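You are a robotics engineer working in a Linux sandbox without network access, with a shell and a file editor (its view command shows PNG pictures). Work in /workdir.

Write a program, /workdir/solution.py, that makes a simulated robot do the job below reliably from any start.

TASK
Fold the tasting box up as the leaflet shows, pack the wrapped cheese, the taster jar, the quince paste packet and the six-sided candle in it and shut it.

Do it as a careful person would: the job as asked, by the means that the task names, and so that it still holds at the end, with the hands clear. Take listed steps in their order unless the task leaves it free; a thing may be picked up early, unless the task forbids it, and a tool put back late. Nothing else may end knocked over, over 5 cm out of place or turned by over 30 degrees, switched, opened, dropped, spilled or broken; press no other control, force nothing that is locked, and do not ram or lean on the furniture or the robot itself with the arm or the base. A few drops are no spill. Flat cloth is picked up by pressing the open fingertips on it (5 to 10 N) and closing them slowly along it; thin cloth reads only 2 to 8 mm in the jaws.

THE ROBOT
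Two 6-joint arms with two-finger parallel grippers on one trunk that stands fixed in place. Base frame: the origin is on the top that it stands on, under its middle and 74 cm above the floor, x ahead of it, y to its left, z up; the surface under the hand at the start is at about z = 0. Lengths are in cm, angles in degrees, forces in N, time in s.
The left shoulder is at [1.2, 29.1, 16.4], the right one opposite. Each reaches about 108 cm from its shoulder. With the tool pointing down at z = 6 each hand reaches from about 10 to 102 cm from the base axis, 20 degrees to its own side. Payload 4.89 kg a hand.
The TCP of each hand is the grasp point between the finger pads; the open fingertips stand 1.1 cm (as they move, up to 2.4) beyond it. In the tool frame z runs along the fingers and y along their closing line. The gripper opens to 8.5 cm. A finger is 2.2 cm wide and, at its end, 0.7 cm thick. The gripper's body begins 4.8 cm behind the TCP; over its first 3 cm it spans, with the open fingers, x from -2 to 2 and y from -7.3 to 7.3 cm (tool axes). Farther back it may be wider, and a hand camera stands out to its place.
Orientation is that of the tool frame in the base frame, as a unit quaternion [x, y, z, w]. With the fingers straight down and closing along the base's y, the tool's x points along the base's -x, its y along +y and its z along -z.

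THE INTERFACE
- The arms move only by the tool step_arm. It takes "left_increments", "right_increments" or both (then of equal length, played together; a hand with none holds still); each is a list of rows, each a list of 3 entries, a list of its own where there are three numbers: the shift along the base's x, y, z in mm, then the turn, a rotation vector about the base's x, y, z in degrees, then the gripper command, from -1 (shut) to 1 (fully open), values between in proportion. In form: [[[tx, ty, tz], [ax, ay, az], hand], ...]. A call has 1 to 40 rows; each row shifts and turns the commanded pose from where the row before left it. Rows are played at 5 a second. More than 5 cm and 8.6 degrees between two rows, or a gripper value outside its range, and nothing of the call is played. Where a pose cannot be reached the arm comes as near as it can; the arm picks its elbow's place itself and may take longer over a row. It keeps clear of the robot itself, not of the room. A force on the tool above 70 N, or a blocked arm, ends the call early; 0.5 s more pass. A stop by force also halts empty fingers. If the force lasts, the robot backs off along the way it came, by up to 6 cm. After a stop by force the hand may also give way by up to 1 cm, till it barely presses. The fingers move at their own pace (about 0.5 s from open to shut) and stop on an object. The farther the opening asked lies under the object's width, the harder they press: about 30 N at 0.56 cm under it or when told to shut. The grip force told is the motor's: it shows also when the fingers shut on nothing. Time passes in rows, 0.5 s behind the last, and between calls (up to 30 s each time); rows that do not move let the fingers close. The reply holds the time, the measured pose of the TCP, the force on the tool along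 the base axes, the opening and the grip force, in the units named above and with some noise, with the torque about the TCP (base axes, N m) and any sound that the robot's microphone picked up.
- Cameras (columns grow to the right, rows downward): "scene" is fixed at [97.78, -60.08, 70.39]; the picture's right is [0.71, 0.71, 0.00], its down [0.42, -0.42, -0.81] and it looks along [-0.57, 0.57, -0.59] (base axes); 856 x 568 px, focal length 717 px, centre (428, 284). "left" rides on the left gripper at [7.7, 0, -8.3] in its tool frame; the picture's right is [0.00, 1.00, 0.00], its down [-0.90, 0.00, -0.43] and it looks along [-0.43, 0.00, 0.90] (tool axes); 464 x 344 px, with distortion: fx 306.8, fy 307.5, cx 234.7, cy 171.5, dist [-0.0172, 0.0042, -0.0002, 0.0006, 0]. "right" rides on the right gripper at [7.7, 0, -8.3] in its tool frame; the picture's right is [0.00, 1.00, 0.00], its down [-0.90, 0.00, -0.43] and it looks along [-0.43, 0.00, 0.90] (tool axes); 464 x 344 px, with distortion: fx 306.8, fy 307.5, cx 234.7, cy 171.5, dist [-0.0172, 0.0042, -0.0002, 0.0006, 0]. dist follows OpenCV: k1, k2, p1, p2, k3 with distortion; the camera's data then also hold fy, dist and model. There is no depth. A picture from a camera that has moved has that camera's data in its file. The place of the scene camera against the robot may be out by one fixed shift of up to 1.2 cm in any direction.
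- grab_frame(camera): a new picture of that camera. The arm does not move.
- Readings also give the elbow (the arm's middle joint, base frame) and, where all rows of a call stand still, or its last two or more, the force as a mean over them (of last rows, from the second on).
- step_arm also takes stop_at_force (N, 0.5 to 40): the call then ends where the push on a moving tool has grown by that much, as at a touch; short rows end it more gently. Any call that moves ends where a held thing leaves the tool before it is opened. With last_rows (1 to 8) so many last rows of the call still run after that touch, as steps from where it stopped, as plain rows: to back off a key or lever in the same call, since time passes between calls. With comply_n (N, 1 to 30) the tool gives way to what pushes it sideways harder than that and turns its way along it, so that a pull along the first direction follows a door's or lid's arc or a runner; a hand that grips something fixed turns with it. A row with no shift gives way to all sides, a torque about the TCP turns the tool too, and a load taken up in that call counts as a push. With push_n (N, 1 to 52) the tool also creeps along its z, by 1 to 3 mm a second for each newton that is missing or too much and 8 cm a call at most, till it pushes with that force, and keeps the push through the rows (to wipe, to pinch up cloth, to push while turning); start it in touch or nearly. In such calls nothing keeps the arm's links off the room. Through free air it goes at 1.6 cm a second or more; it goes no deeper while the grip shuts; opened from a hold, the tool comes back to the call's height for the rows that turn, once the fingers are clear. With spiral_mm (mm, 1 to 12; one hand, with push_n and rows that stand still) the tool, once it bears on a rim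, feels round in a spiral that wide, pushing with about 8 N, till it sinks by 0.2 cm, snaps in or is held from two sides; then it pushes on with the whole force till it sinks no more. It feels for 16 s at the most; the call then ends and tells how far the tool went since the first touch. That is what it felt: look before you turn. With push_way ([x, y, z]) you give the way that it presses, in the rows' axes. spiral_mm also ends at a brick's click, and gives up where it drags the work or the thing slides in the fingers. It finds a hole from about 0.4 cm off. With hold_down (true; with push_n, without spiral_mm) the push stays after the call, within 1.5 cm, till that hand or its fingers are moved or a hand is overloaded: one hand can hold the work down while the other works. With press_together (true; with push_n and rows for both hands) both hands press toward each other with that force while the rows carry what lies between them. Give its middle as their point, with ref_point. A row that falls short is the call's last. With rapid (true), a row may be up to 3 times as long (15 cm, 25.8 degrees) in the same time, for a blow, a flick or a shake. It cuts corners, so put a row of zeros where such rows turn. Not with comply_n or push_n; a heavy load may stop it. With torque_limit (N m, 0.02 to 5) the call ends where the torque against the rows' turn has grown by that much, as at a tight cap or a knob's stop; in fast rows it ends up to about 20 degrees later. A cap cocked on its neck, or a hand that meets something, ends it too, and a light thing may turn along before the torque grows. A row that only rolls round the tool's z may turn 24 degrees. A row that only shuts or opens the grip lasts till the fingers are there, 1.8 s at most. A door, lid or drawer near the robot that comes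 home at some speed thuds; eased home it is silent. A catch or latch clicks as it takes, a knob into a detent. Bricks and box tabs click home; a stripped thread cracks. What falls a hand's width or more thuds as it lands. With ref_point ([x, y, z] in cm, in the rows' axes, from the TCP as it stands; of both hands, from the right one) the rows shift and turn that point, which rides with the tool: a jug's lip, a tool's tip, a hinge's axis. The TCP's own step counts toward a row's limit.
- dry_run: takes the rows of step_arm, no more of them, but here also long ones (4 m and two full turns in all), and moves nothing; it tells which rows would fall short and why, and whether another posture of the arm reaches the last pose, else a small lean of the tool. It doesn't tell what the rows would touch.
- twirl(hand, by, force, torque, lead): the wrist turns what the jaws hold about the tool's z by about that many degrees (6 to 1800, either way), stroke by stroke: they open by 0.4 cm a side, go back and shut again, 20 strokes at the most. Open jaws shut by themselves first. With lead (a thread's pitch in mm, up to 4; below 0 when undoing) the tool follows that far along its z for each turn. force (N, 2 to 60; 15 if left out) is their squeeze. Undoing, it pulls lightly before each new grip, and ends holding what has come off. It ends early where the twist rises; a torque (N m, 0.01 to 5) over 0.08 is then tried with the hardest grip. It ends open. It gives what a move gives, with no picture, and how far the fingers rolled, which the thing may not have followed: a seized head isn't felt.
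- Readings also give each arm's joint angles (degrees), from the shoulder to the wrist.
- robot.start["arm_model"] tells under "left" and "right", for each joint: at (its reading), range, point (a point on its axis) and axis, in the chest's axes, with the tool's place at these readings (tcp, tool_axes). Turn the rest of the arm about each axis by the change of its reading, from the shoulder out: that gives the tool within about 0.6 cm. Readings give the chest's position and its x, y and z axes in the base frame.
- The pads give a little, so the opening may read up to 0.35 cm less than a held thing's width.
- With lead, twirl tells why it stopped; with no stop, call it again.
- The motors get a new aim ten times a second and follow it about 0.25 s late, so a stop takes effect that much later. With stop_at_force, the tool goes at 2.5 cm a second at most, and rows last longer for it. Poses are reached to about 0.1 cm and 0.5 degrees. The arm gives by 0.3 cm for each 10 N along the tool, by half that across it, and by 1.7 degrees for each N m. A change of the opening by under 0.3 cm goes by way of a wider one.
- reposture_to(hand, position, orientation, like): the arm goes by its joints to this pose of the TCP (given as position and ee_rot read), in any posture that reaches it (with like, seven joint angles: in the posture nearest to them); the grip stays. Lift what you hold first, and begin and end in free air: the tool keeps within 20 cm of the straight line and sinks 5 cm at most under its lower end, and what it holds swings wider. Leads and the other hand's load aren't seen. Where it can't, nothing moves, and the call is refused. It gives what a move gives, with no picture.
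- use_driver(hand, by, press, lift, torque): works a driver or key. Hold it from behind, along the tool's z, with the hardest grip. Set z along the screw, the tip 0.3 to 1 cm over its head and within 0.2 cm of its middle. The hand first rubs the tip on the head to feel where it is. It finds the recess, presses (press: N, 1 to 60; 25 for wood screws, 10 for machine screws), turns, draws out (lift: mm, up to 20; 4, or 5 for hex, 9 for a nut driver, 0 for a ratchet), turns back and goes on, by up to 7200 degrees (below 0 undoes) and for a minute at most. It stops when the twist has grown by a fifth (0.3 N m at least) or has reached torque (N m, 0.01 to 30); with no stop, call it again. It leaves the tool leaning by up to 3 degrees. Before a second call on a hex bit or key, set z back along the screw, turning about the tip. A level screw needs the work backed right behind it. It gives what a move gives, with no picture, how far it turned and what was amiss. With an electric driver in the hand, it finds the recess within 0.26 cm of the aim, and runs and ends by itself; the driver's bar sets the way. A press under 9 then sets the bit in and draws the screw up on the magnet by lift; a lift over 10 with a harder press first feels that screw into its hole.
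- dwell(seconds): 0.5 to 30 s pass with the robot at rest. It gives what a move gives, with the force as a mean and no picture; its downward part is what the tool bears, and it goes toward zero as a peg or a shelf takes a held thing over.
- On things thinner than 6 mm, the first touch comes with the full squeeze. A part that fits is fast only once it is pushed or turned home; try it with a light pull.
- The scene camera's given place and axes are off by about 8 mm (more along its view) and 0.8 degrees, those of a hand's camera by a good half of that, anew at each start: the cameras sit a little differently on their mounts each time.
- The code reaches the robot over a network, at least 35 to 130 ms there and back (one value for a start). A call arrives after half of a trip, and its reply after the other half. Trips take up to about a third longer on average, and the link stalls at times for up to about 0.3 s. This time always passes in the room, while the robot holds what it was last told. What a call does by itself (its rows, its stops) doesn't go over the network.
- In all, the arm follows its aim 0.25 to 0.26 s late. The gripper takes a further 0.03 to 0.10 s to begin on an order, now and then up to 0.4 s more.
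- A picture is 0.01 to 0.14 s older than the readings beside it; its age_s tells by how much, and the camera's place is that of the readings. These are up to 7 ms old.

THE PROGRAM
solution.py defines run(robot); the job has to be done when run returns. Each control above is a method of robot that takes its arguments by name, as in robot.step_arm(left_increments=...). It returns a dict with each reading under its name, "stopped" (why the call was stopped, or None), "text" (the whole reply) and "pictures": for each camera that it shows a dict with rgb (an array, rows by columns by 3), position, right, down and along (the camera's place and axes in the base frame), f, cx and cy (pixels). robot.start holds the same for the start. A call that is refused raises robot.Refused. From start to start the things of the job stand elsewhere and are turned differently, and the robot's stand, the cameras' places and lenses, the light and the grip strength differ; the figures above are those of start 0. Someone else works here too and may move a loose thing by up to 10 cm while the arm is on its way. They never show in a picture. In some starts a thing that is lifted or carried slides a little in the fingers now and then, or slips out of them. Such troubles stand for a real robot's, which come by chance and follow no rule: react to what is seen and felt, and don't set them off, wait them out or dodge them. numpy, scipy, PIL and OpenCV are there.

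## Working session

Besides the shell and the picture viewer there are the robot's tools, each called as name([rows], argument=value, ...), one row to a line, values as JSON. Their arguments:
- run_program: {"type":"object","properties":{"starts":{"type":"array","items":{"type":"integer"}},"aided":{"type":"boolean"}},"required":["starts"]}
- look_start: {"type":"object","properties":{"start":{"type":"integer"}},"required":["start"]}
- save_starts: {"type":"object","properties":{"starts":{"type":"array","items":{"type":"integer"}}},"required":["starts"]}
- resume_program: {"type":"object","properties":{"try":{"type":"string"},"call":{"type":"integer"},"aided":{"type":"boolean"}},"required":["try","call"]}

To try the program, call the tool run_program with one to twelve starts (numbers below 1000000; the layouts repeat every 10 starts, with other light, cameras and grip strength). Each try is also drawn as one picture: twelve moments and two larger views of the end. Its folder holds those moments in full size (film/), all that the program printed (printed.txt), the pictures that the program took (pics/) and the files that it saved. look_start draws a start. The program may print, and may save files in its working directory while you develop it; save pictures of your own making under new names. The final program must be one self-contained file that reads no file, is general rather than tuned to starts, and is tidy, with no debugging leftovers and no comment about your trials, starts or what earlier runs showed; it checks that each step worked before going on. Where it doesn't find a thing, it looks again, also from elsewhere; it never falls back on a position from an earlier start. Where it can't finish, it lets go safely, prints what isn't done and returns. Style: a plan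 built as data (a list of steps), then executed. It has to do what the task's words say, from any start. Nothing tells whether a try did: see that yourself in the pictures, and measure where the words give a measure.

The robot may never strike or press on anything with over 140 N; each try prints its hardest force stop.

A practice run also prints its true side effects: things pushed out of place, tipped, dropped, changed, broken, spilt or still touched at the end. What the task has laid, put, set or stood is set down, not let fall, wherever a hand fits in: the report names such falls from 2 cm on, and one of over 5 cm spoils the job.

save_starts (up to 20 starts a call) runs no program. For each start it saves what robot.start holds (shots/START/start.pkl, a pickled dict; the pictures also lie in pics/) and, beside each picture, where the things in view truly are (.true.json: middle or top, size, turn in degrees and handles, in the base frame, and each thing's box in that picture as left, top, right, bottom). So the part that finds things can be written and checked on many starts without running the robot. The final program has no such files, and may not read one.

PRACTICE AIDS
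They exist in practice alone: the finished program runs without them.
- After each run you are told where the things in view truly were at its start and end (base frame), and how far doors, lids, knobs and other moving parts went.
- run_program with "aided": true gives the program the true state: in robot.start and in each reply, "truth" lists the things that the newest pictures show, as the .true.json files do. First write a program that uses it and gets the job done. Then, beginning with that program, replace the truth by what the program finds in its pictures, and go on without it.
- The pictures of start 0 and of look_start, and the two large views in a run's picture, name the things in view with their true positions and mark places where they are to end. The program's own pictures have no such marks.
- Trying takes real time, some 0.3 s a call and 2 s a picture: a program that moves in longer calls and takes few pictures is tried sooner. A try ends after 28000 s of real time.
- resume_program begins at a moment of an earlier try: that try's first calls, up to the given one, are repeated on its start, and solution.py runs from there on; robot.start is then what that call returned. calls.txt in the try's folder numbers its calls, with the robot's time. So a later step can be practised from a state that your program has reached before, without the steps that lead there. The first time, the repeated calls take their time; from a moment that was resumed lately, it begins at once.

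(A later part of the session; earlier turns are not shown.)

View /workdir/v/check110.png

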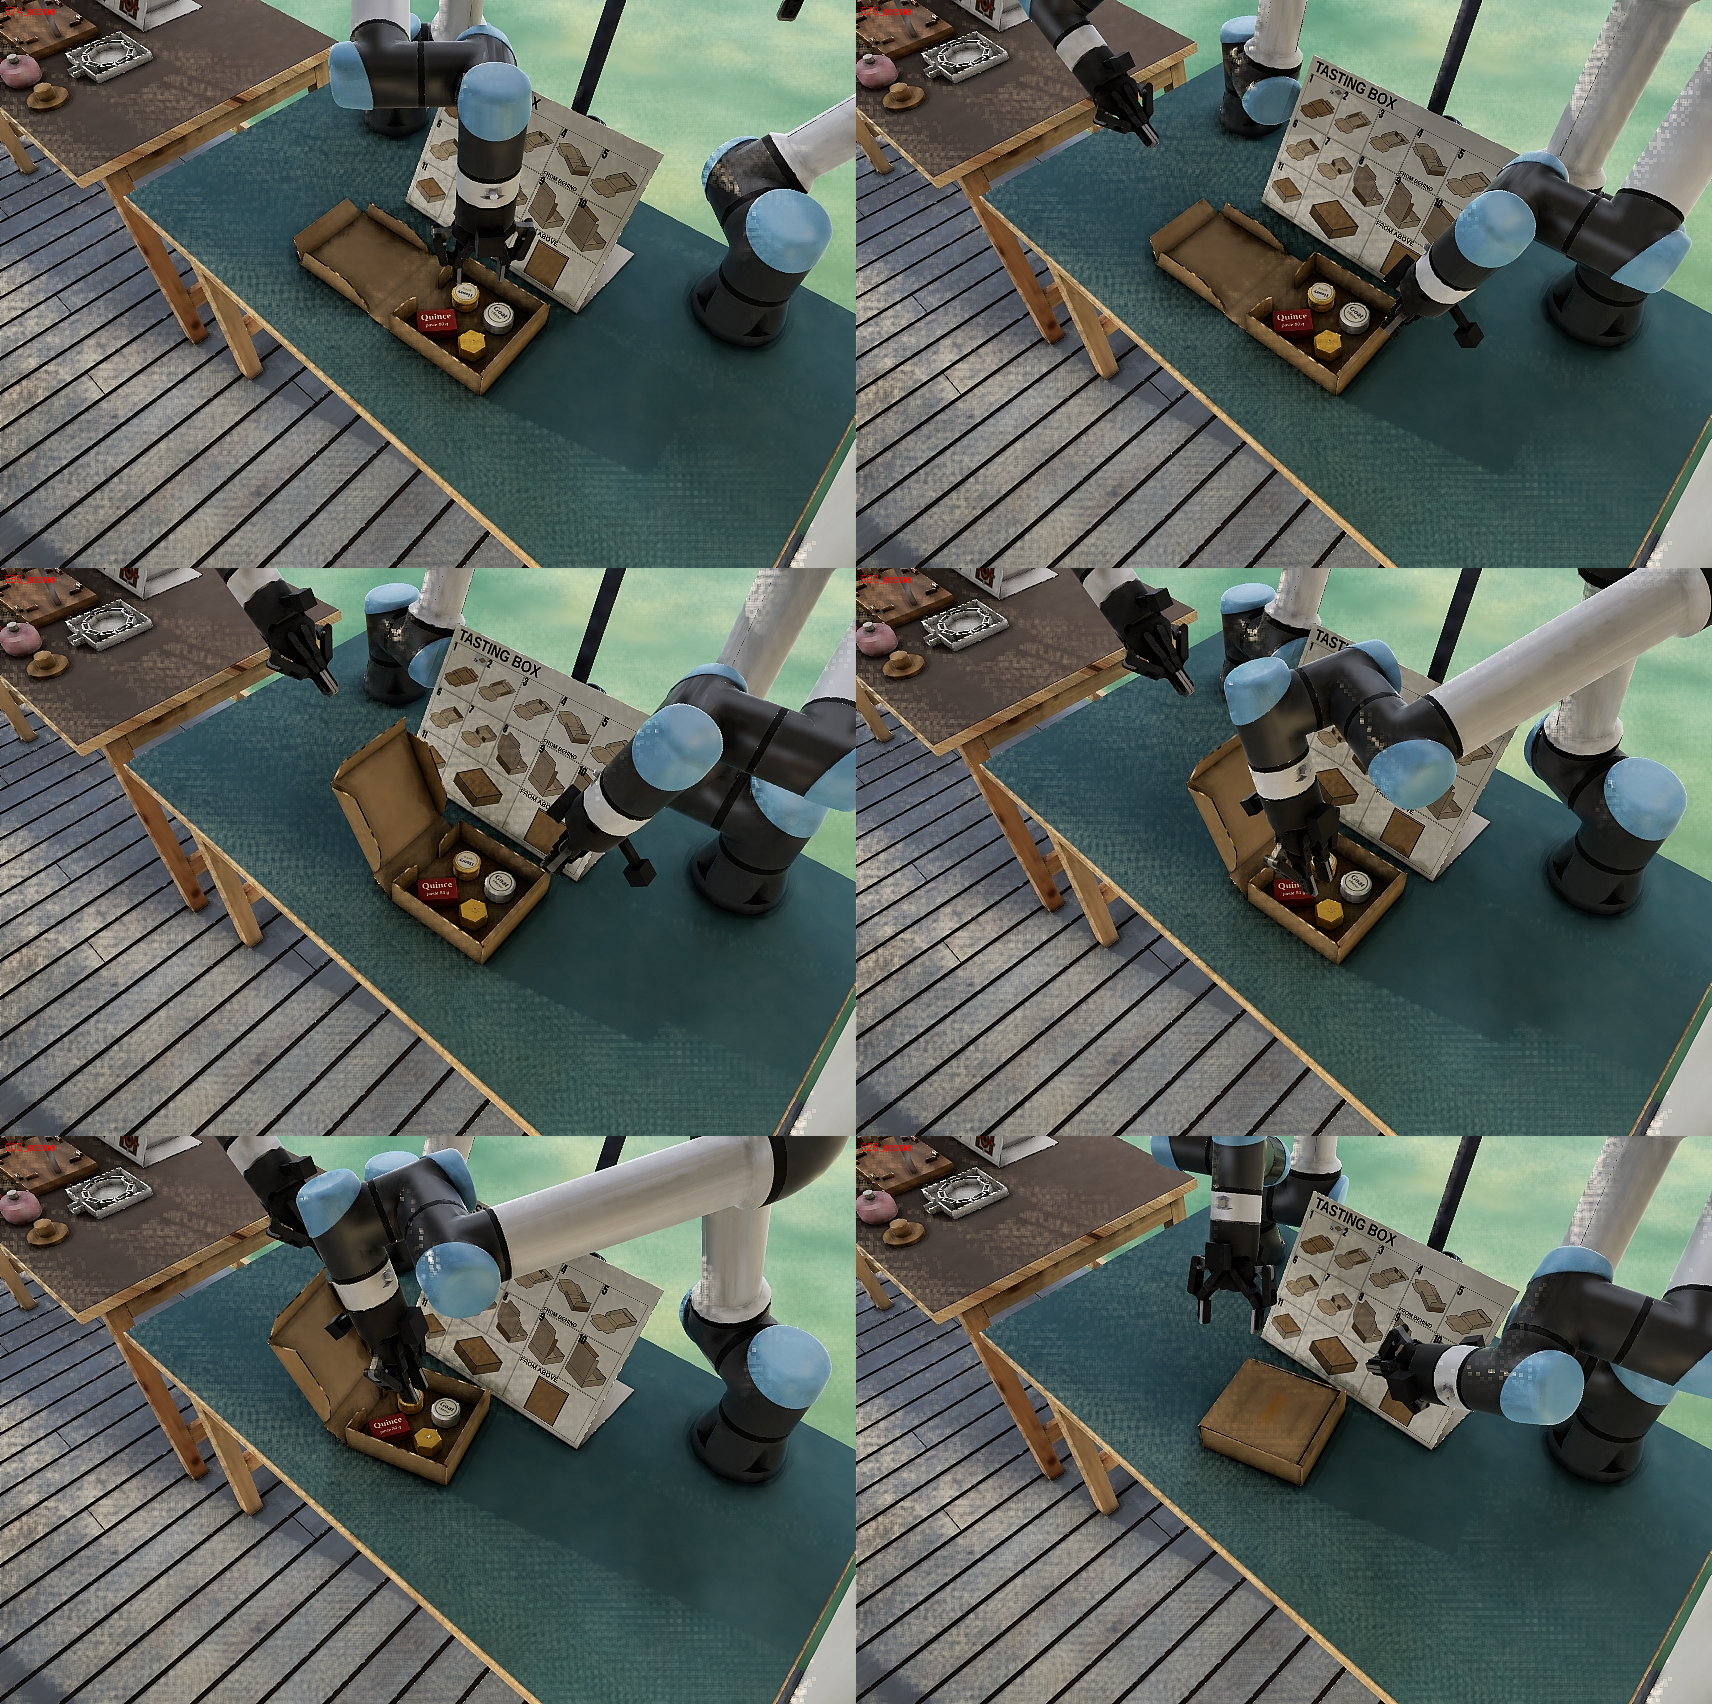

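View /workdir/v/check110h.png

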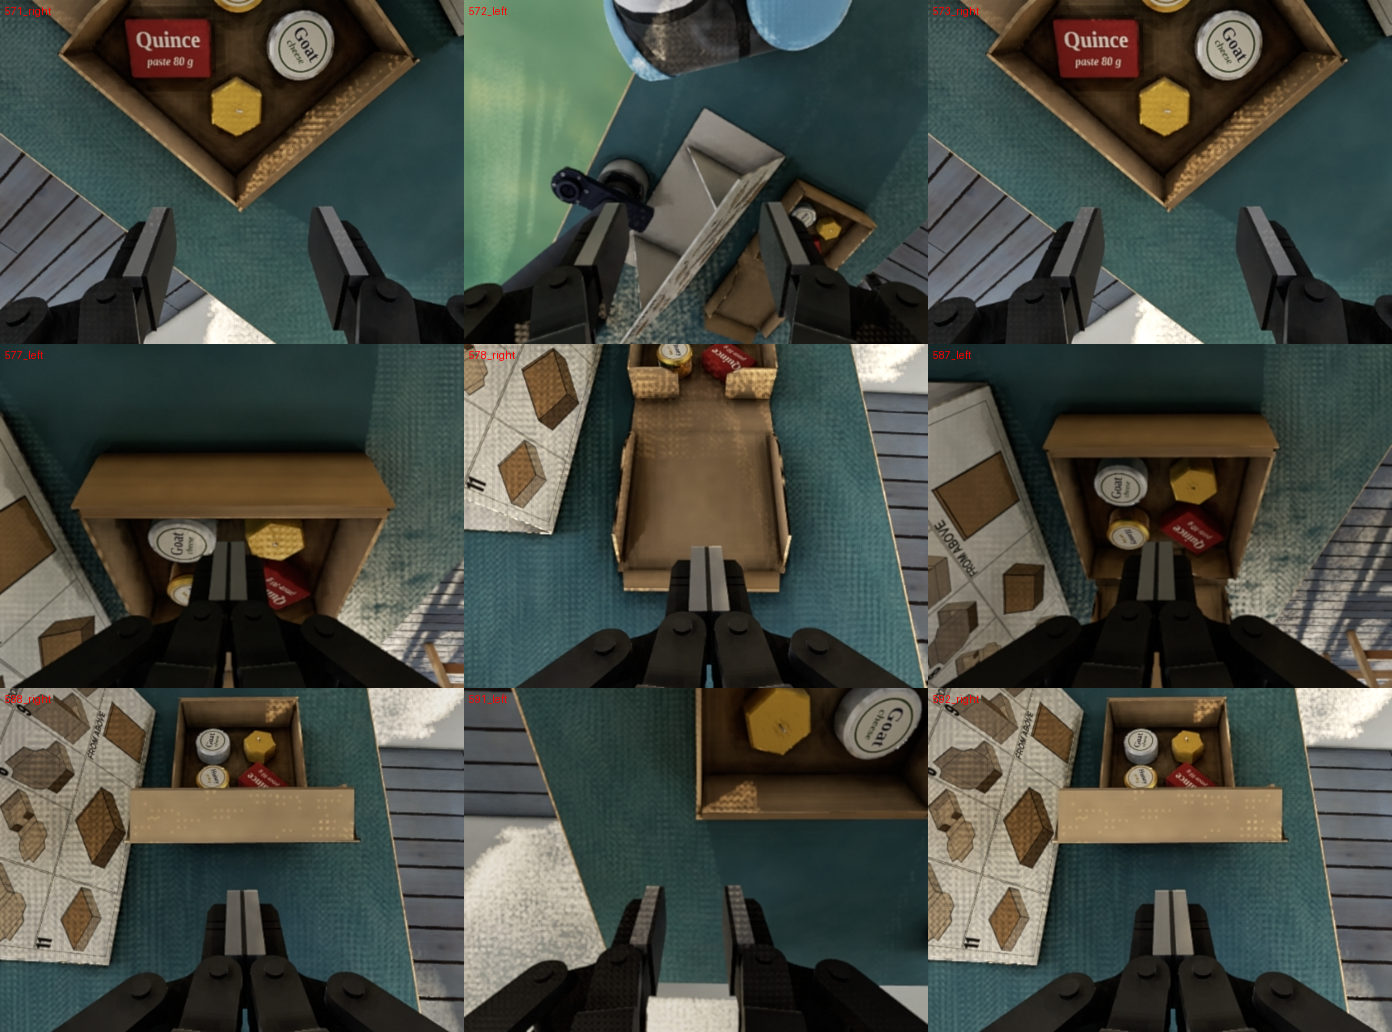

